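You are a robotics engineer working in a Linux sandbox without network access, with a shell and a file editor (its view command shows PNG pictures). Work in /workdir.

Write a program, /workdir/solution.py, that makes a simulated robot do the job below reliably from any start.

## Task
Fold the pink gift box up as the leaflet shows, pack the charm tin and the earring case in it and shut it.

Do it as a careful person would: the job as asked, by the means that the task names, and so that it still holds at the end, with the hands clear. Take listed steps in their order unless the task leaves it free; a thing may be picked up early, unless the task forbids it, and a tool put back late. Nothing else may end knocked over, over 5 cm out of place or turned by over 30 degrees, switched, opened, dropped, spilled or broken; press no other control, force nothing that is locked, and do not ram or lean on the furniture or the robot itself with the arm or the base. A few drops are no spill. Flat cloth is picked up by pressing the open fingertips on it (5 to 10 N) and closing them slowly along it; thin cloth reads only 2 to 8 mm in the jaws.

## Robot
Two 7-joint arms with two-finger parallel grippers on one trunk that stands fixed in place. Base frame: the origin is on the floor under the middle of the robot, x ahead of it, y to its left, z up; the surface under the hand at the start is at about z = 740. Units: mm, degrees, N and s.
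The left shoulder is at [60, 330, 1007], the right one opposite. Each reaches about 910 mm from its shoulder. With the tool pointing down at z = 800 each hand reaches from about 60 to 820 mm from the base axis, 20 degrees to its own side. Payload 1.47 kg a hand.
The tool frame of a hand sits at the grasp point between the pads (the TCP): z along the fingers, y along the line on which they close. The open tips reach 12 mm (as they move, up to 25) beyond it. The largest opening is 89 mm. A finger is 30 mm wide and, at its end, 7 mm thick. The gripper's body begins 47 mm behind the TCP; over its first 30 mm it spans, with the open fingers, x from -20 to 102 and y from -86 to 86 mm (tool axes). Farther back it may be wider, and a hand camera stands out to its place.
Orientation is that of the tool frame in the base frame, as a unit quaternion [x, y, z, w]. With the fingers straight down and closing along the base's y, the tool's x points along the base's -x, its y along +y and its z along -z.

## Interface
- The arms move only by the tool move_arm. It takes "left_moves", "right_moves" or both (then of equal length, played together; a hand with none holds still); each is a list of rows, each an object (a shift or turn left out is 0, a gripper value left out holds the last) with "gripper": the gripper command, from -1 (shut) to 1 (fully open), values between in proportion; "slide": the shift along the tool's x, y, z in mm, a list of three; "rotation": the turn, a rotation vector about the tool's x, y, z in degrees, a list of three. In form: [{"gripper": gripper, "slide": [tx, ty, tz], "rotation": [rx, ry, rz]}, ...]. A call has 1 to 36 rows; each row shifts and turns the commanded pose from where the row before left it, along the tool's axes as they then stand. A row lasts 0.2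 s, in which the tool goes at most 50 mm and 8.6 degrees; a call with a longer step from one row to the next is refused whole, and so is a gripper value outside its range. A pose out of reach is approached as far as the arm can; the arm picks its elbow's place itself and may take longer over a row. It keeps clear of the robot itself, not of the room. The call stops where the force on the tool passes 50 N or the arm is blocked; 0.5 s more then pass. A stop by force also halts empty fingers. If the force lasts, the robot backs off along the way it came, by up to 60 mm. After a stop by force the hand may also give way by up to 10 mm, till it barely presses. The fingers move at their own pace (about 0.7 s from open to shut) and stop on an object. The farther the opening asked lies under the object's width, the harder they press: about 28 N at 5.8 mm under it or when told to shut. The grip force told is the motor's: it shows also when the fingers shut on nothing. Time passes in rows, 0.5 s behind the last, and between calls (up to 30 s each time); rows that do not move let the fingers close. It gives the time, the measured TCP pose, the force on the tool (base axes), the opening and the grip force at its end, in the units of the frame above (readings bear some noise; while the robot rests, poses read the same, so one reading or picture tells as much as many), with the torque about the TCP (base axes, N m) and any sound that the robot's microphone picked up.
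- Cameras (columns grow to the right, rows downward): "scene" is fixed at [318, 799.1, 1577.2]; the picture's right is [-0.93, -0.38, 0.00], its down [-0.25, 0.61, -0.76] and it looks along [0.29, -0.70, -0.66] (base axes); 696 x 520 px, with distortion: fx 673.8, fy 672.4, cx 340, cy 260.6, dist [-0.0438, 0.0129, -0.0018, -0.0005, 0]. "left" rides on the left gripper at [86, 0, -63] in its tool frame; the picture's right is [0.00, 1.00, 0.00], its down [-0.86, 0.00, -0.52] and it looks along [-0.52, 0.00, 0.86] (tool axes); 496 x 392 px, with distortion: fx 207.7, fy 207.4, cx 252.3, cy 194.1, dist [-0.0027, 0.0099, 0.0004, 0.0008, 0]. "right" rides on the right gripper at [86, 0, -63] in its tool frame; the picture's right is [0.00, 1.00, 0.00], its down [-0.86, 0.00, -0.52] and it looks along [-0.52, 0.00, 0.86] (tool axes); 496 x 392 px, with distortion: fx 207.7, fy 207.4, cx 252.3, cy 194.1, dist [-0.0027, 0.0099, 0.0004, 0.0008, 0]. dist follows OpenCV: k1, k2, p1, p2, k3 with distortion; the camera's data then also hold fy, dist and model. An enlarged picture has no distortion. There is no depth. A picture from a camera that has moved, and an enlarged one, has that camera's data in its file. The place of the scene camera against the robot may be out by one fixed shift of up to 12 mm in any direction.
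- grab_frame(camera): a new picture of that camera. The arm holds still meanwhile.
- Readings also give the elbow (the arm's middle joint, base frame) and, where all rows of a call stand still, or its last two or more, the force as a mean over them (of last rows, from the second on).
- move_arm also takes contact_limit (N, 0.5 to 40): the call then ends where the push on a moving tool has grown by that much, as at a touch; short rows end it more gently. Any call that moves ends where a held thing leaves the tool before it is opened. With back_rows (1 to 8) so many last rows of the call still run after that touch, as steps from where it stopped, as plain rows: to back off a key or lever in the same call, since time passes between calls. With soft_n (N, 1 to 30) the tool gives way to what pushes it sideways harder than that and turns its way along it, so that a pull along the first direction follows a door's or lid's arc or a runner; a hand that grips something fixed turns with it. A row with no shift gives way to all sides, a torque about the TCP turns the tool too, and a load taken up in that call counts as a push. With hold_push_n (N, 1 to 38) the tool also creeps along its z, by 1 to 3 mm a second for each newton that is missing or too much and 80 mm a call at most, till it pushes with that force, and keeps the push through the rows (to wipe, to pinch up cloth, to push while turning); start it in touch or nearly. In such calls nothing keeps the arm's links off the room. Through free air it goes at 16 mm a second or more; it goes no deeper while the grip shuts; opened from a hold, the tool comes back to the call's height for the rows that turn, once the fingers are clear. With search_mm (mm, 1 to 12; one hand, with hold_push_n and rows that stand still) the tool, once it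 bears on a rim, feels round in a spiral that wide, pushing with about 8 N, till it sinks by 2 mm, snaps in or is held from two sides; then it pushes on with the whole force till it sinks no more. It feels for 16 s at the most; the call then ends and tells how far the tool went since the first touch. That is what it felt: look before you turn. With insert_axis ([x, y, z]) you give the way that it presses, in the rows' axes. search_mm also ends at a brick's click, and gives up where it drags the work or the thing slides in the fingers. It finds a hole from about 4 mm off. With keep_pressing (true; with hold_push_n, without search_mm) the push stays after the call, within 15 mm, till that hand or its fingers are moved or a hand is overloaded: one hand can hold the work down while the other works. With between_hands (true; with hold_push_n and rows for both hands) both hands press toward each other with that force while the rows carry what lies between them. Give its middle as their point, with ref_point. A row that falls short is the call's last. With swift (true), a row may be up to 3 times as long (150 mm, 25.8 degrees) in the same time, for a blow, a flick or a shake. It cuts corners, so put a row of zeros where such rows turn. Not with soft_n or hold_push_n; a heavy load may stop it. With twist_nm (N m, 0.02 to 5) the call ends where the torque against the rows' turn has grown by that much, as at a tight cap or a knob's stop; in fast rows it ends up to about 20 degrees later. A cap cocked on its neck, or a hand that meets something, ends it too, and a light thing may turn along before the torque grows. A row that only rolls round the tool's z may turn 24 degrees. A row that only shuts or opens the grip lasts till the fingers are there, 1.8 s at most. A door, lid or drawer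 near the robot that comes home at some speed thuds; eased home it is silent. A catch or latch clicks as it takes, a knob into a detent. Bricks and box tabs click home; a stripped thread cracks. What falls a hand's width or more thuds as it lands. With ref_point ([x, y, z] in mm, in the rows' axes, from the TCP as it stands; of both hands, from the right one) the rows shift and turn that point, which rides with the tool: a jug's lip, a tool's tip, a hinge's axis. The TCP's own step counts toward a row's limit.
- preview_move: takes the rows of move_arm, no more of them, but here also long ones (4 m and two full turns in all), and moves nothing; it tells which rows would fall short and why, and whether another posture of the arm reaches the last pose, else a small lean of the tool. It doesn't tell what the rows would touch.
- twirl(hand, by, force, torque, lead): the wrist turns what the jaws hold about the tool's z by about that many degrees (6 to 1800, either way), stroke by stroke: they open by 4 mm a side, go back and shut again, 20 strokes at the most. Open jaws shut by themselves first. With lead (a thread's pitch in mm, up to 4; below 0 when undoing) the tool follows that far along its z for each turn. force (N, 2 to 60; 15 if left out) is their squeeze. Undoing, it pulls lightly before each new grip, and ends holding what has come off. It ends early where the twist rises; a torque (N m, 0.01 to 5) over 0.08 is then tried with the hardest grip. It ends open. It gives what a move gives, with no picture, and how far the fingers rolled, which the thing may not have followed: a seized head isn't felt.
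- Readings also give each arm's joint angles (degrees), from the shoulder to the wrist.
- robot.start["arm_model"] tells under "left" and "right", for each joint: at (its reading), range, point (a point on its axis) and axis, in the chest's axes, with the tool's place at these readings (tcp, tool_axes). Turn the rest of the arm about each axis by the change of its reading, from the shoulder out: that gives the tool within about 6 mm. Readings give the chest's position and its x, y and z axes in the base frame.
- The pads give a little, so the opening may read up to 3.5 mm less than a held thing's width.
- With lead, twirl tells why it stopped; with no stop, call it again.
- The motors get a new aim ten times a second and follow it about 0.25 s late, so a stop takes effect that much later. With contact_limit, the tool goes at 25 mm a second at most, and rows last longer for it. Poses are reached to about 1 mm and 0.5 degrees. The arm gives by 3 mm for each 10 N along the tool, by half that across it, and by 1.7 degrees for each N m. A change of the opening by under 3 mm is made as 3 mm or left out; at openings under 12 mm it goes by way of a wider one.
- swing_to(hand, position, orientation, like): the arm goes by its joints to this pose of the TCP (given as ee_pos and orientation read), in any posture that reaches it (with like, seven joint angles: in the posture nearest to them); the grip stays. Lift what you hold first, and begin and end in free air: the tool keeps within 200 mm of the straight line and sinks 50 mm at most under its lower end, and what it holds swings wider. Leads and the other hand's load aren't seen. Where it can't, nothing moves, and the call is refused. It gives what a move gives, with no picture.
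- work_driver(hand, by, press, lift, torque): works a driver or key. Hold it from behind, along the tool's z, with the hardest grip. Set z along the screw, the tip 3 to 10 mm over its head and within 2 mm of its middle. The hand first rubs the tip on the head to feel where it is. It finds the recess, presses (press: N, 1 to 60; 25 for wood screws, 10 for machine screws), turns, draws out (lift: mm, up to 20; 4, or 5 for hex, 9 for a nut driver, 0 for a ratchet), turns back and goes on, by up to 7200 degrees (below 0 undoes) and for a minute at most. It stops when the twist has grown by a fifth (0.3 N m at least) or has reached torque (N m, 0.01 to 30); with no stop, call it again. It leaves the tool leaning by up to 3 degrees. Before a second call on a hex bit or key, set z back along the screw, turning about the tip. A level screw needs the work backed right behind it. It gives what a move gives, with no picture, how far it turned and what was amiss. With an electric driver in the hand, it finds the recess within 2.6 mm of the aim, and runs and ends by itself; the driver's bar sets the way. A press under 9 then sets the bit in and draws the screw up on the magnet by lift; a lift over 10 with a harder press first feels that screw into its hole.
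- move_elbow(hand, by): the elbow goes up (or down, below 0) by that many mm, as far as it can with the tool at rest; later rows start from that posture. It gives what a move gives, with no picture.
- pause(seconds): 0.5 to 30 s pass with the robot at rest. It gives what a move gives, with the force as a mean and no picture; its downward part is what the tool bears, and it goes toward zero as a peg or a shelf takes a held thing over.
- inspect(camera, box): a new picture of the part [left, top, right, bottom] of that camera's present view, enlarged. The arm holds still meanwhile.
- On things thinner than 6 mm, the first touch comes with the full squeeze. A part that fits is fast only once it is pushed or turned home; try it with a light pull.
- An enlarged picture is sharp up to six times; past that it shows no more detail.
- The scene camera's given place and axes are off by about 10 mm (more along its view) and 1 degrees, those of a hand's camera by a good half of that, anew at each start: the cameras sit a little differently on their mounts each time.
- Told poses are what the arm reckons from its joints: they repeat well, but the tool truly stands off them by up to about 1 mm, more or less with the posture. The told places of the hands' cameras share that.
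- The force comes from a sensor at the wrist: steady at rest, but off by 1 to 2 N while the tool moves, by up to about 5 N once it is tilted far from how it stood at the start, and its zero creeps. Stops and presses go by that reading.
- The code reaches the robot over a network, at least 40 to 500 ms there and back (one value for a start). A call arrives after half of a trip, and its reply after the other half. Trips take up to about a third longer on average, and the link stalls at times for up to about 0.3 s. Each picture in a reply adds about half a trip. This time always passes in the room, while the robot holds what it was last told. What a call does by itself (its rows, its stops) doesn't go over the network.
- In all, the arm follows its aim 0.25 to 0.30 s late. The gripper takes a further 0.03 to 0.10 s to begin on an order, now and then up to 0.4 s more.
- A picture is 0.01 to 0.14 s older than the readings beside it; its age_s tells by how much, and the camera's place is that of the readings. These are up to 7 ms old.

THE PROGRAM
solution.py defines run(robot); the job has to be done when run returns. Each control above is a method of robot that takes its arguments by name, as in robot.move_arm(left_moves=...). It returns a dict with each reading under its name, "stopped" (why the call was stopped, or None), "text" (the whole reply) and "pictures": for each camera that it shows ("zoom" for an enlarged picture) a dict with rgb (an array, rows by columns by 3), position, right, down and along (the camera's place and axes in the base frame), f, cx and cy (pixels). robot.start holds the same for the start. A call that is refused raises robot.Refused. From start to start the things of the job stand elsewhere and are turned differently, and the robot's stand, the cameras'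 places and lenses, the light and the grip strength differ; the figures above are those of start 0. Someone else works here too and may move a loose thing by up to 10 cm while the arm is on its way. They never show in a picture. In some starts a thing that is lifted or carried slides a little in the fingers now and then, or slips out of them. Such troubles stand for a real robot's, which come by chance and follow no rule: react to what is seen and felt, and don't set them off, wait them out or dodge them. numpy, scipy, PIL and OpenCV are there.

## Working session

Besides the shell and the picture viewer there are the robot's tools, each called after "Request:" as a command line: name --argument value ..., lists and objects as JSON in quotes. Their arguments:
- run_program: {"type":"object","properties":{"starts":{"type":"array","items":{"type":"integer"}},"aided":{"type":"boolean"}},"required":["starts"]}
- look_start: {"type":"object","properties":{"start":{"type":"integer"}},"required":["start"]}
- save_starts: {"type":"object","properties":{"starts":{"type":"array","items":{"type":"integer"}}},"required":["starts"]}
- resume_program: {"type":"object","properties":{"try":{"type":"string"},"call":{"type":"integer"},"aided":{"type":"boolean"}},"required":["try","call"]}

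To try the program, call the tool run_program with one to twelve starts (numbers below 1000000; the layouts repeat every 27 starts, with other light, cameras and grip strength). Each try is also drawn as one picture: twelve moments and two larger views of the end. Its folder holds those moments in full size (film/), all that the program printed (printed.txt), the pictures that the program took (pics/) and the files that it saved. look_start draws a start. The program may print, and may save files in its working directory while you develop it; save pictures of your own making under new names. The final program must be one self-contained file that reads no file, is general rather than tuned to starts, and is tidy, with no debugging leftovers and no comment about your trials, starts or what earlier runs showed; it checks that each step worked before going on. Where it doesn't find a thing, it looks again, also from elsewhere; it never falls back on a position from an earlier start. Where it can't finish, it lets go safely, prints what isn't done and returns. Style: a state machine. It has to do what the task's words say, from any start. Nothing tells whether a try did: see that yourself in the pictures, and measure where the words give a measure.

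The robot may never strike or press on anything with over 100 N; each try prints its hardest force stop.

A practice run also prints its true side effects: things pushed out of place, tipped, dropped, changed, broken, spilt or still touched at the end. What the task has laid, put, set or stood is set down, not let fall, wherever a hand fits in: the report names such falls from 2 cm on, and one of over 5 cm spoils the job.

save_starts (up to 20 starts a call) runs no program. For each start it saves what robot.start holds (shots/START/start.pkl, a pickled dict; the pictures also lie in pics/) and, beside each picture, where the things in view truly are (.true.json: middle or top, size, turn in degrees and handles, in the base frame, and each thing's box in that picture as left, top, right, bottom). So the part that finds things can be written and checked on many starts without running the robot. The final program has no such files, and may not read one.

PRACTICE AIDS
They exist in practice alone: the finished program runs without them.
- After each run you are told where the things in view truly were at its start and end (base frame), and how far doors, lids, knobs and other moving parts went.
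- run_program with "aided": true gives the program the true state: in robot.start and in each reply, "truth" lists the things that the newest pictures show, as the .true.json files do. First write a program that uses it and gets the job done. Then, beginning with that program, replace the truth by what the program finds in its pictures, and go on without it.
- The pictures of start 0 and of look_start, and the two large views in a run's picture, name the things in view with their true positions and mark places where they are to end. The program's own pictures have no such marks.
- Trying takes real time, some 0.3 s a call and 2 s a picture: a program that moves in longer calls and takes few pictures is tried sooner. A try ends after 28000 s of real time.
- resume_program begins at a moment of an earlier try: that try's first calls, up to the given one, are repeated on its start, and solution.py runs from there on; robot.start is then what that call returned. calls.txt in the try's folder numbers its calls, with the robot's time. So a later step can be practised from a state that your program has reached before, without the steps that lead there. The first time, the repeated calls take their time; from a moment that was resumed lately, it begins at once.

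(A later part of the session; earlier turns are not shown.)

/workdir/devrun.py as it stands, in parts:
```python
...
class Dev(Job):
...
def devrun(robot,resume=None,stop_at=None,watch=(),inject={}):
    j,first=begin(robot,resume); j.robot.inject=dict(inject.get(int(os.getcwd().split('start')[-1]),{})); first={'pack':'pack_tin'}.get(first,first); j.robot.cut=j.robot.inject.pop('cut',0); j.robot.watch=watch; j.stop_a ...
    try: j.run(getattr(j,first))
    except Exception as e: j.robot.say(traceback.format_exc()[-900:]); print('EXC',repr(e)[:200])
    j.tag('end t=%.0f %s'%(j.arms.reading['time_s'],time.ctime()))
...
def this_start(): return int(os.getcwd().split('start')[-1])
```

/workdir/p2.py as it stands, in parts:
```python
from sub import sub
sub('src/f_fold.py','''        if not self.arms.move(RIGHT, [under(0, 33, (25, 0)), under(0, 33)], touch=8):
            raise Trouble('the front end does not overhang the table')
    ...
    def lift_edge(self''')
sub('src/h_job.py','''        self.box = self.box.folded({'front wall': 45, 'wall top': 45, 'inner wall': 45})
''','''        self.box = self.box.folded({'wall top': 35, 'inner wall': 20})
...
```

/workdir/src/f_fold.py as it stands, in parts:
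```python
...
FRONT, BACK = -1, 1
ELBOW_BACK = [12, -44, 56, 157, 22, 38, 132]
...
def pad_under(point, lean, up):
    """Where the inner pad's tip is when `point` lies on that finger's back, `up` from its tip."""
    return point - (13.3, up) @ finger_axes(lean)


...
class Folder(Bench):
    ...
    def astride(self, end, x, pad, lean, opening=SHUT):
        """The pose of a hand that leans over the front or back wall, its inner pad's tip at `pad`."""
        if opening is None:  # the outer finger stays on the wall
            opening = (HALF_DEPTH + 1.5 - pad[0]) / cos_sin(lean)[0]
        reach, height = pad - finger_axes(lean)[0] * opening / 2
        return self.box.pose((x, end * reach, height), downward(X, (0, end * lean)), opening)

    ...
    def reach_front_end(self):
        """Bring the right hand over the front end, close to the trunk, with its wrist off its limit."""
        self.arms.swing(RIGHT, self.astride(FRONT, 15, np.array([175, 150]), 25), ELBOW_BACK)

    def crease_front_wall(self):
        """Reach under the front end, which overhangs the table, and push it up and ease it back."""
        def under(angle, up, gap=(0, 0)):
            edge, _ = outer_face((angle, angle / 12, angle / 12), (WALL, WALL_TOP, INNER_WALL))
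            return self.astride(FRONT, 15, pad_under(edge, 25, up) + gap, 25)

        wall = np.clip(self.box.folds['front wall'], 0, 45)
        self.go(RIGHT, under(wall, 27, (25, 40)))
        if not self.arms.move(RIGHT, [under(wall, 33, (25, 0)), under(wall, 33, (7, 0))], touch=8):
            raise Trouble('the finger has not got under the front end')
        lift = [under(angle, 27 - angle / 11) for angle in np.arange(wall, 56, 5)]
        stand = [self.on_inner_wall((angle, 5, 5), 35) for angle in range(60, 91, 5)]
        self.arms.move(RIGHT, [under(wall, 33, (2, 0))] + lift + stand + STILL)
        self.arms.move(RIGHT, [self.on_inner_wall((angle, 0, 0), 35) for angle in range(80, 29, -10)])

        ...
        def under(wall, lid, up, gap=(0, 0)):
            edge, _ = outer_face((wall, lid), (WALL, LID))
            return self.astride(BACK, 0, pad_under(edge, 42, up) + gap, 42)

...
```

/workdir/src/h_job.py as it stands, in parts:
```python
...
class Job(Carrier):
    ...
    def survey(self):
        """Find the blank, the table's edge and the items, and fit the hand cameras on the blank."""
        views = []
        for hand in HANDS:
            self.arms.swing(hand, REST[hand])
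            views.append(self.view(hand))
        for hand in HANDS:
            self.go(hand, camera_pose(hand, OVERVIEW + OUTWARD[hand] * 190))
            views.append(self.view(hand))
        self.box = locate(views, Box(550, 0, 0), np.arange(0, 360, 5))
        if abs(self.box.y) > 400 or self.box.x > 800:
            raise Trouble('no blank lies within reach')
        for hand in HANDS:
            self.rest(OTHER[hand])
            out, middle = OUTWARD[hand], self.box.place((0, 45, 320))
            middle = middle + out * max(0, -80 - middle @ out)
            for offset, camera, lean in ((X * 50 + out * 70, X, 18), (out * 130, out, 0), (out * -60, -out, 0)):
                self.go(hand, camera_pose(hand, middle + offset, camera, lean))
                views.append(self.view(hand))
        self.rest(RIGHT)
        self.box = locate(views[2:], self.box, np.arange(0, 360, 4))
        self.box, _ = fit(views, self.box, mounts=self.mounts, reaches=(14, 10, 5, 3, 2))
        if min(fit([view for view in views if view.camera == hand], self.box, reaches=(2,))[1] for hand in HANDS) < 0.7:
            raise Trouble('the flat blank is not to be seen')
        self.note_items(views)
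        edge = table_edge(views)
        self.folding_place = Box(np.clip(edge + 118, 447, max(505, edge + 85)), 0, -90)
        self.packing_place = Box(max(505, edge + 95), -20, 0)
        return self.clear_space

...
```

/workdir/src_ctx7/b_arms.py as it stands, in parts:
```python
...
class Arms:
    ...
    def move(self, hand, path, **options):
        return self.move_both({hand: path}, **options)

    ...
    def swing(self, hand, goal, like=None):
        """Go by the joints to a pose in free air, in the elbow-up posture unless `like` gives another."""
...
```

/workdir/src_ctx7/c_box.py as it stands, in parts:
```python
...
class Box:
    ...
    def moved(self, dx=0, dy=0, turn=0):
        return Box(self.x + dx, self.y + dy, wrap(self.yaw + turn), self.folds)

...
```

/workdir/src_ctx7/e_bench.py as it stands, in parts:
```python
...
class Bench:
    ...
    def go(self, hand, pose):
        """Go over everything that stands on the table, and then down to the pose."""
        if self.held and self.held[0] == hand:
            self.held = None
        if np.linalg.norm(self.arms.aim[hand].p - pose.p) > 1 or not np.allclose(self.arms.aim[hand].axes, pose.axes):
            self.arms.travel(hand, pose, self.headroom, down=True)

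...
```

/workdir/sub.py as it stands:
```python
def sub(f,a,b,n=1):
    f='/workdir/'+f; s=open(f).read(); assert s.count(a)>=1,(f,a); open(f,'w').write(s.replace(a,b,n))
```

```bash
cd /workdir; cp -r src src_ctx8; python - <<'E'
from sub import sub
sub('src/f_fold.py',"""        self.arms.swing(RIGHT, self.astride(FRONT, 15, np.array([175, 150]), 25), ELBOW_BACK)""","""        self.arms.swing(RIGHT, self.astride(FRONT, 15, np.array([175, 150]), 18), ELBOW_BACK)""")
sub('src/f_fold.py',"""            return self.astride(FRONT, 15, pad_under(edge, 25, up) + gap, 25)

        wall = np.clip(self.box.folds['front wall'], 0, 45)
        self.go(RIGHT, under(wall, 27, (25, 40)))
        if not self.arms.move(RIGHT, [under(wall, 33, (25, 0)), under(wall, 33, (7, 0))], touch=8):
""","""            lean = 18 + angle / 8
            return self.astride(FRONT, 15, pad_under(edge, lean, up) + gap, lean)

        wall = np.clip(self.box.folds['front wall'], 0, 45)
        self.go(RIGHT, under(wall, 27, (20, 40)))
        if not self.arms.move(RIGHT, [under(wall, 33, (20, 0)), under(wall, 33, (7, 0))], touch=8):
""")
sub('src/f_fold.py',"""        lift = [under(angle, 27 - angle / 11) for angle in np.arange(wall, 56, 5)]""","""        lift = [under(angle, 29 - angle / 8) for angle in np.arange(wall, 56, 5)]""")
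sub('src/h_job.py',"np.clip(edge + 118, 447, max(505, edge + 85))","np.clip(edge + 118, 430, max(505, edge + 85))")
E
cat > solution.py <<'E'
exec(open('/workdir/devrun.py').read())
OFF={15:(0,0,0),42:(13,0,0),69:(-13,-10,7),20:(0,0,0),47:(11,8,-6),74:(-12,-10,-7),16:(-12,-12,8),10:(-12,12,-8),4:(0,-12,8),22:(0,0,0),21:(0,0,0),25:(0,0,0)}
def run(robot):
    survey=Dev.survey
    def s(j):
        r=survey(j); j.folding_place=j.folding_place.moved(*OFF[this_start()]); return r
    s.__name__='survey'; Dev.survey=s
    devrun(robot,stop_at='fold_wings',watch=['crease_front_wall'])
E
```

```text
(no output)
```

Request:
run_program --starts '[15,42,69,20,47,74,16,10,4,22,21,25]' --aided true

```text
start 15: the program ran to its end; ended at 403 s after 174 calls; force stops 0; side effects: none; picture: runs/070_start15/film.png
truly, at the start (base frame, mm): pink gift box middle [503.0, 45.0, 741.0], turned -117.0 degrees; charm tin middle [514.0, 266.0, 748.0], turned -28.0 degrees; pink gift box inside top [505.0, 45.0, 743.0], turned -117.0 degrees; earring case middle [449.0, -184.0, 748.0], turned -95.0 degrees; pink gift box right side middle [455.0, -50.0, 741.0], turned to -0.0 degrees (shut 90.0, open 0.0); pink gift box right back ear middle [537.0, -91.0, 741.0], turned to 0.0 degrees (shut 90.0, open 0.0); pink gift box right front ear middle [373.0, -8.0, 741.0], turned to -0.0 degrees (shut 90.0, open 0.0); pink gift box left front ear middle [469.0, 183.0, 741.0], turned to -0.0 degrees (shut 90.0, open 0.0); pink gift box inner wall middle [370.0, 113.0, 741.0], turned to -0.0 degrees (shut 90.0, open 0.0); pink gift box wall top middle [395.0, 100.0, 741.0], turned to -0.0 degrees (shut 90.0, open 0.0); pink gift box right lid wing middle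 [623.0, -122.0, 741.0], turned to 0.0 degrees (shut 90.0, open 0.0); pink gift box front wall middle [421.0, 87.0, 741.0], turned to -0.0 degrees (shut 90.0, open 0.0); pink gift box back wall middle [586.0, 4.0, 741.0], turned to -0.0 degrees (shut 90.0, open 0.0); pink gift box left side middle [552.0, 141.0, 741.0], turned to -0.0 degrees (shut 90.0, open 0.0); pink gift box lid middle [663.0, -35.0, 741.0], turned to -0.0 degrees (shut 90.0, open 0.0); pink gift box left back ear middle [634.0, 100.0, 741.0], turned to 0.0 degrees (shut 90.0, open 0.0)
truly, at the end (base frame, mm): pink gift box middle [431.0, 3.0, 742.0], turned -91.0 degrees; charm tin middle [552.0, 381.0, 748.0], turned -28.0 degrees; pink gift box inside top [433.0, 3.0, 743.0], turned -91.0 degrees; earring case middle [506.0, -335.0, 748.0], turned -95.0 degrees; pink gift box left side middle [433.0, 85.0, 767.0], turned to 89.4 degrees (shut 90.0, open 0.0); pink gift box right side middle [430.0, -79.0, 767.0], turned to 89.4 degrees (shut 90.0, open 0.0); pink gift box left back ear middle [495.0, 55.0, 767.0], turned to 90.3 degrees (shut 90.0, open 0.0); pink gift box right back ear middle [493.0, -52.0, 767.0], turned to 91.0 degrees (shut 90.0, open 0.0); pink gift box left front ear middle [369.0, 57.0, 767.0], turned to 89.6 degrees (shut 90.0, open 0.0); pink gift box wall top middle [368.0, 4.0, 792.0], turned to 91.3 degrees (shut 90.0, open 0.0); pink gift box right front ear middle [367.0, -48.0, 767.0], turned to 89.6 degrees (shut 90.0, open 0.0); pink gift box inner wall middle [372.0, 4.0, 767.0], turned to 87.9 degrees (shut 90.0, open 0.0); pink gift box front wall middle [365.0, 4.0, 767.0], turned to 89.4 degrees (shut 90.0, open 0.0); pink gift box back wall middle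 [524.0, 1.0, 742.0], turned to -0.3 degrees (shut 90.0, open 0.0); pink gift box right lid wing middle [612.0, -97.0, 742.0], turned to 0.0 degrees (shut 90.0, open 0.0); pink gift box left lid wing middle [616.0, 95.0, 742.0], turned to 0.0 degrees (shut 90.0, open 0.0)
truly, parts that move: pink gift box right side turns from 90 (shut) to 0 (open) degrees: -0 at the start, -0 to 135.4 on the way, 89.4 at the end; pink gift box right back ear turns from 90 (shut) to 0 (open) degrees: 0 at the start, -2 to 172 on the way, 91 at the end; pink gift box right front ear turns from 90 (shut) to 0 (open) degrees: -0 at the start, -2.1 to 153.9 on the way, 89.6 at the end; pink gift box left front ear turns from 90 (shut) to 0 (open) degrees: -0 at the start, -1.8 to 151.2 on the way, 89.6 at the end; pink gift box inner wall turns from 90 (shut) to 0 (open) degrees: -0 at the start, -0 to 110.8 on the way, 87.9 at the end; pink gift box wall top turns from 90 (shut) to 0 (open) degrees: -0 at the start, -0 to 91.3 on the way, 91.3 at the end; pink gift box right lid wing turns from 90 (shut) to 0 (open) degrees: 0 at the start, 0 to 0 on the way, 0 at the end; pink gift box front wall turns from 90 (shut) to 0 (open) degrees: -0 at the start, -0 to 90.5 on the way, 89.4 at the end
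log 084

start 42: the program ran to its end; ended at 375 s after 163 calls; force stops 0; side effects: none; picture: runs/070_start42/film.png
truly, at the start (base frame, mm): pink gift box middle [503.0, 45.0, 741.0], turned -117.0 degrees; charm tin middle [514.0, 266.0, 748.0], turned -28.0 degrees; pink gift box inside top [505.0, 45.0, 743.0], turned -117.0 degrees; earring case middle [449.0, -184.0, 748.0], turned -95.0 degrees; pink gift box left front ear middle [469.0, 183.0, 741.0], turned to -0.0 degrees (shut 90.0, open 0.0); pink gift box inner wall middle [370.0, 113.0, 741.0], turned to -0.0 degrees (shut 90.0, open 0.0); pink gift box wall top middle [395.0, 100.0, 741.0], turned to -0.0 degrees (shut 90.0, open 0.0); pink gift box front wall middle [421.0, 87.0, 741.0], turned to -0.0 degrees (shut 90.0, open 0.0); pink gift box left side middle [552.0, 141.0, 741.0], turned to -0.0 degrees (shut 90.0, open 0.0); pink gift box right side middle [455.0, -50.0, 741.0], turned to -0.0 degrees (shut 90.0, open 0.0); pink gift box right front ear middle [373.0, -8.0, 741.0], turned to -0.0 degrees (shut 90.0, open 0.0); pink gift box left back ear middle [634.0, 100.0, 741.0], turned to 0.0 degrees (shut 90.0, open 0.0); pink gift box right back ear middle [537.0, -91.0, 741.0], turned to 0.0 degrees (shut 90.0, open 0.0); pink gift box back wall middle [586.0, 4.0, 741.0], turned to -0.0 degrees (shut 90.0, open 0.0); pink gift box right lid wing middle [623.0, -122.0, 741.0], turned to 0.0 degrees (shut 90.0, open 0.0); pink gift box left lid wing middle [709.0, 49.0, 741.0], turned to 0.0 degrees (shut 90.0, open 0.0)
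truly, at the end (base frame, mm): pink gift box middle [446.0, 7.0, 742.0], turned -93.0 degrees; charm tin middle [552.0, 380.0, 748.0], turned -28.0 degrees; pink gift box inside top [447.0, 7.0, 743.0], turned -93.0 degrees; earring case middle [507.0, -335.0, 748.0], turned -95.0 degrees; pink gift box left side middle [450.0, 89.0, 767.0], turned to 89.5 degrees (shut 90.0, open 0.0); pink gift box right side middle [441.0, -74.0, 767.0], turned to 89.5 degrees (shut 90.0, open 0.0); pink gift box right back ear middle [507.0, -49.0, 767.0], turned to 87.3 degrees (shut 90.0, open 0.0); pink gift box left back ear middle [512.0, 57.0, 767.0], turned to 89.2 degrees (shut 90.0, open 0.0); pink gift box left front ear middle [385.0, 63.0, 767.0], turned to 89.6 degrees (shut 90.0, open 0.0); pink gift box wall top middle [382.0, 11.0, 792.0], turned to 92.3 degrees (shut 90.0, open 0.0); pink gift box right front ear middle [380.0, -42.0, 767.0], turned to 89.6 degrees (shut 90.0, open 0.0); pink gift box inner wall middle [386.0, 11.0, 767.0], turned to 86.9 degrees (shut 90.0, open 0.0); pink gift box front wall middle [379.0, 11.0, 767.0], turned to 89.4 degrees (shut 90.0, open 0.0); pink gift box back wall middle [538.0, 3.0, 742.0], turned to -0.3 degrees (shut 90.0, open 0.0); pink gift box right lid wing middle [623.0, -98.0, 742.0], turned to 0.0 degrees (shut 90.0, open 0.0); pink gift box left lid wing middle [633.0, 94.0, 742.0], turned to 0.0 degrees (shut 90.0, open 0.0)
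truly, parts that move: pink gift box left front ear turns from 90 (shut) to 0 (open) degrees: -0 at the start, -1.1 to 150.8 on the way, 89.6 at the end; pink gift box inner wall turns from 90 (shut) to 0 (open) degrees: -0 at the start, -0 to 109.9 on the way, 86.9 at the end; pink gift box wall top turns from 90 (shut) to 0 (open) degrees: -0 at the start, -0 to 97.6 on the way, 92.3 at the end; pink gift box front wall turns from 90 (shut) to 0 (open) degrees: -0 at the start, -0 to 90.5 on the way, 89.4 at the end; pink gift box left side turns from 90 (shut) to 0 (open) degrees: -0 at the start, -0 to 134.8 on the way, 89.5 at the end; pink gift box right side turns from 90 (shut) to 0 (open) degrees: -0 at the start, -0.1 to 135.6 on the way, 89.5 at the end; pink gift box right front ear turns from 90 (shut) to 0 (open) degrees: -0 at the start, -2.3 to 151.1 on the way, 89.6 at the end; pink gift box left back ear turns from 90 (shut) to 0 (open) degrees: 0 at the start, -1.1 to 172 on the way, 89.2 at the end
log 080

start 69: the program ran to its end; ended at 433 s after 169 calls; force stops 0; side effects: none; picture: runs/070_start69/film.png
truly, at the start (base frame, mm): pink gift box middle [503.0, 46.0, 741.0], turned -117.0 degrees; charm tin middle [513.0, 266.0, 748.0], turned -28.0 degrees; pink gift box inside top [505.0, 45.0, 743.0], turned -117.0 degrees; earring case middle [449.0, -184.0, 748.0], turned -95.0 degrees; pink gift box left front ear middle [469.0, 183.0, 741.0], turned to -0.0 degrees (shut 90.0, open 0.0); pink gift box left side middle [552.0, 141.0, 741.0], turned to -0.0 degrees (shut 90.0, open 0.0); pink gift box left back ear middle [634.0, 100.0, 741.0], turned to 0.0 degrees (shut 90.0, open 0.0); pink gift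 box right front ear middle [373.0, -8.0, 741.0], turned to -0.0 degrees (shut 90.0, open 0.0); pink gift box right side middle [455.0, -50.0, 741.0], turned to -0.0 degrees (shut 90.0, open 0.0); pink gift box front wall middle [421.0, 87.0, 741.0], turned to -0.0 degrees (shut 90.0, open 0.0); pink gift box wall top middle [395.0, 100.0, 741.0], turned to -0.0 degrees (shut 90.0, open 0.0); pink gift box right back ear middle [537.0, -91.0, 741.0], turned to 0.0 degrees (shut 90.0, open 0.0); pink gift box inner wall middle [370.0, 113.0, 741.0], turned to -0.0 degrees (shut 90.0, open 0.0); pink gift box left lid wing middle [709.0, 49.0, 741.0], turned to 0.0 degrees (shut 90.0, open 0.0); pink gift box back wall middle [586.0, 4.0, 741.0], turned to -0.0 degrees (shut 90.0, open 0.0); pink gift box right lid wing middle [623.0, -122.0, 741.0], turned to 0.0 degrees (shut 90.0, open 0.0)
truly, at the end (base frame, mm): pink gift box middle [421.0, -4.0, 742.0], turned -87.0 degrees; charm tin middle [537.0, 380.0, 748.0], turned -28.0 degrees; pink gift box inside top [423.0, -4.0, 743.0], turned -87.0 degrees; earring case middle [506.0, -337.0, 748.0], turned -95.0 degrees; pink gift box right side middle [426.0, -85.0, 767.0], turned to 89.4 degrees (shut 90.0, open 0.0); pink gift box left side middle [416.0, 78.0, 767.0], turned to 89.4 degrees (shut 90.0, open 0.0); pink gift box left back ear middle [480.0, 53.0, 767.0], turned to 91.6 degrees (shut 90.0, open 0.0); pink gift box right back ear middle [486.0, -53.0, 767.0], turned to 92.0 degrees (shut 90.0, open 0.0); pink gift box right front ear middle [361.0, -60.0, 767.0], turned to 89.6 degrees (shut 90.0, open 0.0); pink gift box wall top middle [358.0, -7.0, 792.0], turned to 91.0 degrees (shut 90.0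, open 0.0); pink gift box left front ear middle [355.0, 45.0, 767.0], turned to 89.6 degrees (shut 90.0, open 0.0); pink gift box inner wall middle [361.0, -7.0, 767.0], turned to 88.2 degrees (shut 90.0, open 0.0); pink gift box front wall middle [354.0, -7.0, 767.0], turned to 89.4 degrees (shut 90.0, open 0.0); pink gift box back wall middle [513.0, 1.0, 742.0], turned to -0.1 degrees (shut 90.0, open 0.0); pink gift box left lid wing middle [598.0, 102.0, 742.0], turned to 0.0 degrees (shut 90.0, open 0.0); pink gift box right lid wing middle [608.0, -89.0, 742.0], turned to 0.0 degrees (shut 90.0, open 0.0)
truly, parts that move: pink gift box left front ear turns from 90 (shut) to 0 (open) degrees: -0 at the start, -1.8 to 153.6 on the way, 89.6 at the end; pink gift box left side turns from 90 (shut) to 0 (open) degrees: -0 at the start, -0 to 135.3 on the way, 89.4 at the end; pink gift box left back ear turns from 90 (shut) to 0 (open) degrees: 0 at the start, -1.8 to 172 on the way, 91.6 at the end; pink gift box right front ear turns from 90 (shut) to 0 (open) degrees: -0 at the start, -2.8 to 149.4 on the way, 89.6 at the end; pink gift box right side turns from 90 (shut) to 0 (open) degrees: -0 at the start, -0.1 to 135.9 on the way, 89.4 at the end; pink gift box front wall turns from 90 (shut) to 0 (open) degrees: -0 at the start, -0 to 90.5 on the way, 89.4 at the end; pink gift box wall top turns from 90 (shut) to 0 (open) degrees: -0 at the start, -0 to 91 on the way, 91 at the end; pink gift box right back ear turns from 90 (shut) to 0 (open) degrees: 0 at the start, -2.8 to 172 on the way, 92 at the end
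log 087

start 20: the program ran to its end; ended at 407 s after 173 calls; force stops 0; side effects: none; picture: runs/070_start20/film.png
truly, at the start (base frame, mm): pink gift box middle [524.0, -97.0, 741.0], turned -127.0 degrees; charm tin middle [531.0, 212.0, 748.0], turned 152.0 degrees; pink gift box inside top [525.0, -99.0, 743.0], turned -127.0 degrees; earring case middle [513.0, -324.0, 748.0], turned 32.0 degrees; pink gift box right lid wing middle [610.0, -284.0, 741.0], turned to 0.0 degrees (shut 90.0, open 0.0); pink gift box right back ear middle [532.0, -238.0, 741.0], turned to 0.0 degrees (shut 90.0, open 0.0); pink gift box left front ear middle [516.0, 44.0, 741.0], turned to -0.0 degrees (shut 90.0, open 0.0); pink gift box right side middle [459.0, -183.0, 741.0], turned to -0.0 degrees (shut 90.0, open 0.0); pink gift box inner wall middle [405.0, -6.0, 741.0], turned to -0.0 degrees (shut 90.0, open 0.0); pink gift box lid middle [666.0, -206.0, 741.0], turned to -0.0 degrees (shut 90.0, open 0.0); pink gift box wall top middle [428.0, -24.0, 741.0], turned to -0.0 degrees (shut 90.0, open 0.0); pink gift box back wall middle [597.0, -154.0, 741.0], turned to -0.0 degrees (shut 90.0, open 0.0); pink gift box front wall middle [451.0, -41.0, 741.0], turned to -0.0 degrees (shut 90.0, open 0.0); pink gift box lid flap middle [732.0, -257.0, 741.0], turned to 0.0 degrees (shut 90.0, open 0.0); pink gift box left side middle [589.0, -12.0, 741.0], turned to -0.0 degrees (shut 90.0, open 0.0); pink gift box right front ear middle [385.0, -126.0, 741.0], turned to -0.0 degrees (shut 90.0, open 0.0)
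truly, at the end (base frame, mm): pink gift box middle [433.0, 0.0, 742.0], turned -90.0 degrees; charm tin middle [552.0, 380.0, 748.0], turned 152.0 degrees; pink gift box inside top [435.0, 0.0, 743.0], turned -90.0 degrees; earring case middle [504.0, -396.0, 748.0], turned 32.0 degrees; pink gift box right side middle [433.0, -81.0, 767.0], turned to 89.5 degrees (shut 90.0, open 0.0); pink gift box left side middle [433.0, 82.0, 767.0], turned to 89.5 degrees (shut 90.0, open 0.0); pink gift box right back ear middle [496.0, -53.0, 767.0], turned to 90.1 degrees (shut 90.0, open 0.0); pink gift box left back ear middle [496.0, 54.0, 767.0], turned to 90.3 degrees (shut 90.0, open 0.0); pink gift box right front ear middle [370.0, -52.0, 767.0], turned to 89.6 degrees (shut 90.0, open 0.0); pink gift box left front ear middle [370.0, 53.0, 767.0], turned to 89.6 degrees (shut 90.0, open 0.0); pink gift box wall top middle [370.0, 0.0, 792.0], turned to 91.8 degrees (shut 90.0, open 0.0); pink gift box inner wall middle [374.0, 0.0, 767.0], turned to 87.4 degrees (shut 90.0, open 0.0); pink gift box front wall middle [366.0, 0.0, 767.0], turned to 89.4 degrees (shut 90.0, open 0.0); pink gift box back wall middle [526.0, 0.0, 742.0], turned to -0.2 degrees (shut 90.0, open 0.0); pink gift box right lid wing middle [616.0, -96.0, 742.0], turned to 0.0 degrees (shut 90.0, open 0.0); pink gift box left lid wing middle [616.0, 96.0, 742.0], turned to 0.1 degrees (shut 90.0, open 0.0)
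truly, parts that move: pink gift box right lid wing turns from 90 (shut) to 0 (open) degrees: 0 at the start, 0 to 0 on the way, 0 at the end; pink gift box right back ear turns from 90 (shut) to 0 (open) degrees: 0 at the start, -3 to 172 on the way, 90.1 at the end; pink gift box left front ear turns from 90 (shut) to 0 (open) degrees: -0 at the start, -1.4 to 152.2 on the way, 89.6 at the end; pink gift box right side turns from 90 (shut) to 0 (open) degrees: -0 at the start, -0.1 to 136.1 on the way, 89.5 at the end; pink gift box inner wall turns from 90 (shut) to 0 (open) degrees: -0 at the start, -0 to 110.8 on the way, 87.4 at the end; pink gift box lid turns from 90 (shut) to 0 (open) degrees: -0 at the start, -0.1 to 0.2 on the way, 0.2 at the end; pink gift box wall top turns from 90 (shut) to 0 (open) degrees: -0 at the start, -0 to 92.1 on the way, 91.8 at the end; pink gift box back wall turns from 90 (shut) to 0 (open) degrees: -0 at the start, -0.2 to 0.3 on the way, -0.2 at the end
log 086

start 47: the program ran to its end; ended at 429 s after 173 calls; force stops 0; side effects: none; picture: runs/070_start47/film.png
truly, at the start (base frame, mm): pink gift box middle [524.0, -98.0, 741.0], turned -127.0 degrees; charm tin middle [531.0, 212.0, 748.0], turned 152.0 degrees; pink gift box inside top [525.0, -99.0, 743.0], turned -127.0 degrees; earring case middle [513.0, -324.0, 748.0], turned 32.0 degrees; pink gift box left front ear middle [516.0, 44.0, 741.0], turned to -0.0 degrees (shut 90.0, open 0.0); pink gift box inner wall middle [405.0, -7.0, 741.0], turned to -0.0 degrees (shut 90.0, open 0.0); pink gift box wall top middle [428.0, -24.0, 741.0], turned to -0.0 degrees (shut 90.0, open 0.0); pink gift box front wall middle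 [451.0, -42.0, 741.0], turned to -0.0 degrees (shut 90.0, open 0.0); pink gift box right side middle [459.0, -183.0, 741.0], turned to -0.0 degrees (shut 90.0, open 0.0); pink gift box right front ear middle [385.0, -126.0, 741.0], turned to -0.0 degrees (shut 90.0, open 0.0); pink gift box left side middle [589.0, -13.0, 741.0], turned to -0.0 degrees (shut 90.0, open 0.0); pink gift box right back ear middle [532.0, -238.0, 741.0], turned to 0.0 degrees (shut 90.0, open 0.0); pink gift box back wall middle [597.0, -154.0, 741.0], turned to -0.0 degrees (shut 90.0, open 0.0); pink gift box right lid wing middle [610.0, -285.0, 741.0], turned to 0.0 degrees (shut 90.0, open 0.0); pink gift box left back ear middle [662.0, -69.0, 741.0], turned to 0.0 degrees (shut 90.0, open 0.0); pink gift box lid middle [666.0, -207.0, 741.0], turned to -0.0 degrees (shut 90.0, open 0.0)
truly, at the end (base frame, mm): pink gift box middle [444.0, 10.0, 742.0], turned -96.0 degrees; charm tin middle [551.0, 380.0, 748.0], turned 152.0 degrees; pink gift box inside top [445.0, 10.0, 743.0], turned -96.0 degrees; earring case middle [506.0, -395.0, 748.0], turned 32.0 degrees; pink gift box left side middle [452.0, 91.0, 767.0], turned to 90.0 degrees (shut 90.0, open 0.0); pink gift box right side middle [435.0, -71.0, 767.0], turned to 90.0 degrees (shut 90.0, open 0.0); pink gift box right back ear middle [500.0, -49.0, 767.0], turned to 91.5 degrees (shut 90.0, open 0.0); pink gift box left back ear middle [511.0, 56.0, 767.0], turned to 91.3 degrees (shut 90.0, open 0.0); pink gift box left front ear middle [386.0, 69.0, 767.0], turned to 89.6 degrees (shut 90.0, open 0.0); pink gift box wall top middle [380.0, 17.0, 792.0], turned to 92.9 degrees (shut 90.0, open 0.0); pink gift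 box right front ear middle [375.0, -35.0, 767.0], turned to 89.6 degrees (shut 90.0, open 0.0); pink gift box inner wall middle [384.0, 16.0, 767.0], turned to 86.3 degrees (shut 90.0, open 0.0); pink gift box front wall middle [377.0, 17.0, 767.0], turned to 89.5 degrees (shut 90.0, open 0.0); pink gift box back wall middle [535.0, 1.0, 742.0], turned to -0.1 degrees (shut 90.0, open 0.0); pink gift box right lid wing middle [615.0, -104.0, 742.0], turned to 0.2 degrees (shut 90.0, open 0.0); pink gift box left lid wing middle [635.0, 87.0, 742.0], turned to 0.2 degrees (shut 90.0, open 0.0)
truly, parts that move: pink gift box left front ear turns from 90 (shut) to 0 (open) degrees: -0 at the start, -1.9 to 154 on the way, 89.6 at the end; pink gift box inner wall turns from 90 (shut) to 0 (open) degrees: -0 at the start, -0 to 110.9 on the way, 86.3 at the end; pink gift box wall top turns from 90 (shut) to 0 (open) degrees: -0 at the start, -0 to 93.7 on the way, 92.9 at the end; pink gift box front wall turns from 90 (shut) to 0 (open) degrees: -0 at the start, -0 to 90.5 on the way, 89.5 at the end; pink gift box right side turns from 90 (shut) to 0 (open) degrees: -0 at the start, -0 to 135 on the way, 90 at the end; pink gift box right front ear turns from 90 (shut) to 0 (open) degrees: -0 at the start, -1.4 to 155.7 on the way, 89.6 at the end; pink gift box left side turns from 90 (shut) to 0 (open) degrees: -0 at the start, -0 to 135.3 on the way, 90 at the end; pink gift box right back ear turns from 90 (shut) to 0 (open) degrees: 0 at the start, -1.4 to 172 on the way, 91.5 at the end
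log 085

start 74: the program ran to its end; ended at 416 s after 172 calls; force stops 0; side effects: none; picture: runs/070_start74/film.png
truly, at the start (base frame, mm): pink gift box middle [524.0, -97.0, 741.0], turned -127.0 degrees; charm tin middle [531.0, 212.0, 748.0], turned 152.0 degrees; pink gift box inside top [525.0, -99.0, 743.0], turned -127.0 degrees; earring case middle [513.0, -324.0, 748.0], turned 32.0 degrees; pink gift box left front ear middle [516.0, 44.0, 741.0], turned to -0.0 degrees (shut 90.0, open 0.0); pink gift box inner wall middle [405.0, -6.0, 741.0], turned to -0.0 degrees (shut 90.0, open 0.0); pink gift box wall top middle [428.0, -24.0, 741.0], turned to -0.0 degrees (shut 90.0, open 0.0); pink gift box front wall middle [451.0, -41.0, 741.0], turned to -0.0 degrees (shut 90.0, open 0.0); pink gift box left side middle [589.0, -12.0, 741.0], turned to -0.0 degrees (shut 90.0, open 0.0); pink gift box right side middle [459.0, -183.0, 741.0], turned to -0.0 degrees (shut 90.0, open 0.0); pink gift box right back ear middle [532.0, -238.0, 741.0], turned to 0.0 degrees (shut 90.0, open 0.0); pink gift box right front ear middle [385.0, -126.0, 741.0], turned to -0.0 degrees (shut 90.0, open 0.0); pink gift box left back ear middle [662.0, -68.0, 741.0], turned to 0.0 degrees (shut 90.0, open 0.0); pink gift box right lid wing middle [610.0, -284.0, 741.0], turned to 0.0 degrees (shut 90.0, open 0.0); pink gift box back wall middle [597.0, -154.0, 741.0], turned to -0.0 degrees (shut 90.0, open 0.0); pink gift box lid middle [666.0, -206.0, 741.0], turned to -0.0 degrees (shut 90.0, open 0.0)
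truly, at the end (base frame, mm): pink gift box middle [422.0, -8.0, 742.0], turned -97.0 degrees; charm tin middle [536.0, 380.0, 748.0], turned 152.0 degrees; pink gift box inside top [424.0, -9.0, 743.0], turned -97.0 degrees; earring case middle [506.0, -396.0, 748.0], turned 33.0 degrees; pink gift box left side middle [432.0, 72.0, 767.0], turned to 91.2 degrees (shut 90.0, open 0.0); pink gift box right side middle [412.0, -89.0, 767.0], turned to 91.2 degrees (shut 90.0, open 0.0); pink gift box right back ear middle [478.0, -68.0, 766.0], turned to 90.7 degrees (shut 90.0, open 0.0); pink gift box left back ear middle [491.0, 36.0, 767.0], turned to 90.7 degrees (shut 90.0, open 0.0); pink gift box left front ear middle [365.0, 51.0, 766.0], turned to 89.6 degrees (shut 90.0, open 0.0); pink gift box wall top middle [359.0, -1.0, 792.0], turned to 94.1 degrees (shut 90.0, open 0.0); pink gift box right front ear middle [353.0, -52.0, 766.0], turned to 89.6 degrees (shut 90.0, open 0.0); pink gift box inner wall middle [363.0, -1.0, 767.0], turned to 85.1 degrees (shut 90.0, open 0.0); pink gift box front wall middle [356.0, 0.0, 767.0], turned to 89.5 degrees (shut 90.0, open 0.0); pink gift box back wall middle [514.0, -20.0, 742.0], turned to -0.2 degrees (shut 90.0, open 0.0); pink gift box right lid wing middle [591.0, -126.0, 742.0], turned to 0.0 degrees (shut 90.0, open 0.0); pink gift box left lid wing middle [615.0, 64.0, 742.0], turned to 0.0 degrees (shut 90.0, open 0.0)
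truly, parts that move: pink gift box left front ear turns from 90 (shut) to 0 (open) degrees: -0 at the start, -0.8 to 153.2 on the way, 89.6 at the end; pink gift box inner wall turns from 90 (shut) to 0 (open) degrees: -0 at the start, -0 to 109.1 on the way, 85.1 at the end; pink gift box wall top turns from 90 (shut) to 0 (open) degrees: -0 at the start, -0 to 97.4 on the way, 94.1 at the end; pink gift box front wall turns from 90 (shut) to 0 (open) degrees: -0 at the start, -0 to 90.5 on the way, 89.5 at the end; pink gift box left side turns from 90 (shut) to 0 (open) degrees: -0 at the start, -0 to 134.6 on the way, 91.2 at the end; pink gift box right side turns from 90 (shut) to 0 (open) degrees: -0 at the start, -0 to 135.9 on the way, 91.2 at the end; pink gift box right back ear turns from 90 (shut) to 0 (open) degrees: 0 at the start, -2.8 to 172 on the way, 90.7 at the end; pink gift box right front ear turns from 90 (shut) to 0 (open) degrees: -0 at the start, -2.8 to 154.2 on the way, 89.6 at the end
log 078

start 16: the program ran to its end; ended at 483 s after 199 calls; force stops 0; side effects: none; picture: runs/070_start16/film.png
truly, at the start (base frame, mm): pink gift box middle [497.0, 69.0, 741.0], turned 81.0 degrees; charm tin middle [507.0, 309.0, 748.0], turned 31.0 degrees; pink gift box inside top [495.0, 70.0, 743.0], turned 81.0 degrees; earring case middle [503.0, -259.0, 748.0], turned -161.0 degrees; pink gift box right back ear middle [424.0, 190.0, 741.0], turned to 0.0 degrees (shut 90.0, open 0.0); pink gift box right side middle [514.0, 175.0, 741.0], turned to -0.0 degrees (shut 90.0, open 0.0); pink gift box right lid wing middle [333.0, 193.0, 741.0], turned to 0.0 degrees (shut 90.0, open 0.0); pink gift box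 back wall middle [406.0, 84.0, 741.0], turned to -0.0 degrees (shut 90.0, open 0.0); pink gift box right front ear middle [605.0, 160.0, 741.0], turned to -0.0 degrees (shut 90.0, open 0.0); pink gift box lid middle [320.0, 98.0, 741.0], turned to -0.0 degrees (shut 90.0, open 0.0); pink gift box left side middle [480.0, -37.0, 741.0], turned to -0.0 degrees (shut 90.0, open 0.0); pink gift box front wall middle [588.0, 54.0, 741.0], turned to -0.0 degrees (shut 90.0, open 0.0); pink gift box left back ear middle [389.0, -22.0, 741.0], turned to 0.0 degrees (shut 90.0, open 0.0); pink gift box wall top middle [617.0, 50.0, 741.0], turned to 0.0 degrees (shut 90.0, open 0.0); pink gift box left front ear middle [571.0, -51.0, 741.0], turned to -0.0 degrees (shut 90.0, open 0.0); pink gift box lid flap middle [239.0, 111.0, 741.0], turned to -0.0 degrees (shut 90.0, open 0.0)
truly, at the end (base frame, mm): pink gift box middle [435.0, -15.0, 742.0], turned -80.0 degrees; charm tin middle [538.0, 378.0, 748.0], turned 30.0 degrees; pink gift box inside top [437.0, -15.0, 743.0], turned -80.0 degrees; earring case middle [520.0, -336.0, 748.0], turned -161.0 degrees; pink gift box right side middle [449.0, -96.0, 767.0], turned to 89.5 degrees (shut 90.0, open 0.0); pink gift box left side middle [421.0, 65.0, 767.0], turned to 89.5 degrees (shut 90.0, open 0.0); pink gift box left back ear middle [488.0, 48.0, 767.0], turned to 90.5 degrees (shut 90.0, open 0.0); pink gift box right front ear middle [382.0, -78.0, 767.0], turned to 89.6 degrees (shut 90.0, open 0.0); pink gift box right back ear middle [506.0, -57.0, 767.0], turned to 90.7 degrees (shut 90.0, open 0.0); pink gift box wall top middle [373.0, -26.0, 792.0], turned to 91.7 degrees (shut 90.0, open 0.0);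 pink gift box left front ear middle [364.0, 25.0, 767.0], turned to 89.6 degrees (shut 90.0, open 0.0); pink gift box inner wall middle [376.0, -26.0, 767.0], turned to 87.5 degrees (shut 90.0, open 0.0); pink gift box front wall middle [369.0, -27.0, 767.0], turned to 89.4 degrees (shut 90.0, open 0.0); pink gift box back wall middle [526.0, 1.0, 742.0], turned to -0.0 degrees (shut 90.0, open 0.0); pink gift box left lid wing middle [598.0, 111.0, 742.0], turned to 0.3 degrees (shut 90.0, open 0.0); pink gift box lid middle [612.0, 16.0, 742.0], turned to -0.0 degrees (shut 90.0, open 0.0)
truly, parts that move: pink gift box right back ear turns from 90 (shut) to 0 (open) degrees: 0 at the start, -2.6 to 172 on the way, 90.7 at the end; pink gift box right side turns from 90 (shut) to 0 (open) degrees: -0 at the start, -0 to 135.8 on the way, 89.5 at the end; pink gift box right lid wing turns from 90 (shut) to 0 (open) degrees: 0 at the start, 0 to 0.4 on the way, 0.3 at the end; pink gift box back wall turns from 90 (shut) to 0 (open) degrees: -0 at the start, -0.2 to 0.6 on the way, -0 at the end; pink gift box right front ear turns from 90 (shut) to 0 (open) degrees: -0 at the start, -2.6 to 153.6 on the way, 89.6 at the end; pink gift box lid turns from 90 (shut) to 0 (open) degrees: -0 at the start, -0.1 to 0.1 on the way, -0 at the end; pink gift box left side turns from 90 (shut) to 0 (open) degrees: -0 at the start, -0.1 to 134.8 on the way, 89.5 at the end; pink gift box front wall turns from 90 (shut) to 0 (open) degrees: -0 at the start, -0 to 90.5 on the way, 89.4 at the end
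log 083

start 10: the program ran to its end; ended at 365 s after 174 calls; force stops 0; side effects: none; picture: runs/070_start10/film.png
truly, at the start (base frame, mm): pink gift box middle [503.0, 11.0, 741.0], turned -97.0 degrees; charm tin middle [488.0, 207.0, 748.0], turned 98.0 degrees; pink gift box inside top [505.0, 11.0, 743.0], turned -97.0 degrees; earring case middle [537.0, -240.0, 748.0], turned 128.0 degrees; pink gift box left front ear middle [425.0, 129.0, 741.0], turned to -0.0 degrees (shut 90.0, open 0.0); pink gift box left side middle [517.0, 117.0, 741.0], turned to -0.0 degrees (shut 90.0, open 0.0); pink gift box wall top middle [383.0, 27.0, 741.0], turned to -0.0 degrees (shut 90.0, open 0.0); pink gift box front wall middle [411.0, 23.0, 741.0], turned to -0.0 degrees (shut 90.0, open 0.0); pink gift box inner wall middle [355.0, 30.0, 741.0], turned to -0.0 degrees (shut 90.0, open 0.0); pink gift box right front ear middle [398.0, -83.0, 741.0], turned to -0.0 degrees (shut 90.0, open 0.0); pink gift box right side middle [489.0, -95.0, 741.0], turned to -0.0 degrees (shut 90.0, open 0.0); pink gift box left back ear middle [608.0, 105.0, 741.0], turned to 0.0 degrees (shut 90.0, open 0.0); pink gift box right back ear middle [580.0, -107.0, 741.0], turned to 0.0 degrees (shut 90.0, open 0.0); pink gift box back wall middle [595.0, -1.0, 741.0], turned to -0.0 degrees (shut 90.0, open 0.0); pink gift box left lid wing middle [696.0, 83.0, 741.0], turned to 0.0 degrees (shut 90.0, open 0.0); pink gift box right lid wing middle [671.0, -108.0, 741.0], turned to 0.0 degrees (shut 90.0, open 0.0)
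truly, at the end (base frame, mm): pink gift box middle [439.0, 14.0, 741.0], turned -98.0 degrees; charm tin middle [551.0, 379.0, 748.0], turned 95.0 degrees; pink gift box inside top [441.0, 14.0, 743.0], turned -98.0 degrees; earring case middle [550.0, -321.0, 748.0], turned 128.0 degrees; pink gift box left side middle [451.0, 95.0, 767.0], turned to 89.4 degrees (shut 90.0, open 0.0); pink gift box right side middle [427.0, -67.0, 767.0], turned to 89.4 degrees (shut 90.0, open 0.0); pink gift box right back ear middle [494.0, -48.0, 767.0], turned to 89.9 degrees (shut 90.0, open 0.0); pink gift box left back ear middle [509.0, 57.0, 767.0], turned to 90.1 degrees (shut 90.0, open 0.0); pink gift box left front ear middle [384.0, 75.0, 767.0], turned to 89.6 degrees (shut 90.0, open 0.0); pink gift box wall top middle [376.0, 23.0, 792.0], turned to 92.0 degrees (shut 90.0, open 0.0); pink gift box right front ear middle [368.0, -29.0, 767.0], turned to 89.6 degrees (shut 90.0, open 0.0); pink gift box inner wall middle [380.0, 23.0, 767.0], turned to 87.2 degrees (shut 90.0, open 0.0); pink gift box front wall middle [373.0, 24.0, 767.0], turned to 89.4 degrees (shut 90.0, open 0.0); pink gift box back wall middle [530.0, 0.0, 741.0], turned to -0.0 degrees (shut 90.0, open 0.0); pink gift box right lid wing middle [605.0, -108.0, 742.0], turned to 0.0 degrees (shut 90.0, open 0.0); pink gift box left lid wing middle [633.0, 82.0, 742.0], turned to 0.2 degrees (shut 90.0, open 0.0)
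truly, parts that move: pink gift box left front ear turns from 90 (shut) to 0 (open) degrees: -0 at the start, -1.4 to 154.3 on the way, 89.6 at the end; pink gift box left side turns from 90 (shut) to 0 (open) degrees: -0 at the start, -0 to 135 on the way, 89.4 at the end; pink gift box wall top turns from 90 (shut) to 0 (open) degrees: -0 at the start, -0 to 96.8 on the way, 92 at the end; pink gift box front wall turns from 90 (shut) to 0 (open) degrees: -0 at the start, -0 to 90.5 on the way, 89.4 at the end; pink gift box inner wall turns from 90 (shut) to 0 (open) degrees: -0 at the start, -0 to 109.9 on the way, 87.2 at the end; pink gift box right front ear turns from 90 (shut) to 0 (open) degrees: -0 at the start, -2 to 150.8 on the way, 89.6 at the end; pink gift box right side turns from 90 (shut) to 0 (open) degrees: -0 at the start, -0 to 135.5 on the way, 89.4 at the end; pink gift box left back ear turns from 90 (shut) to 0 (open) degrees: 0 at the start, -1.4 to 172 on the way, 90.1 at the end
log 081
Trouble in making room: the charm tin is not in the fingers

start 4: the program ran to its end; ended at 432 s after 175 calls; force stops 0; side effects: none; picture: runs/070_start4/film.png
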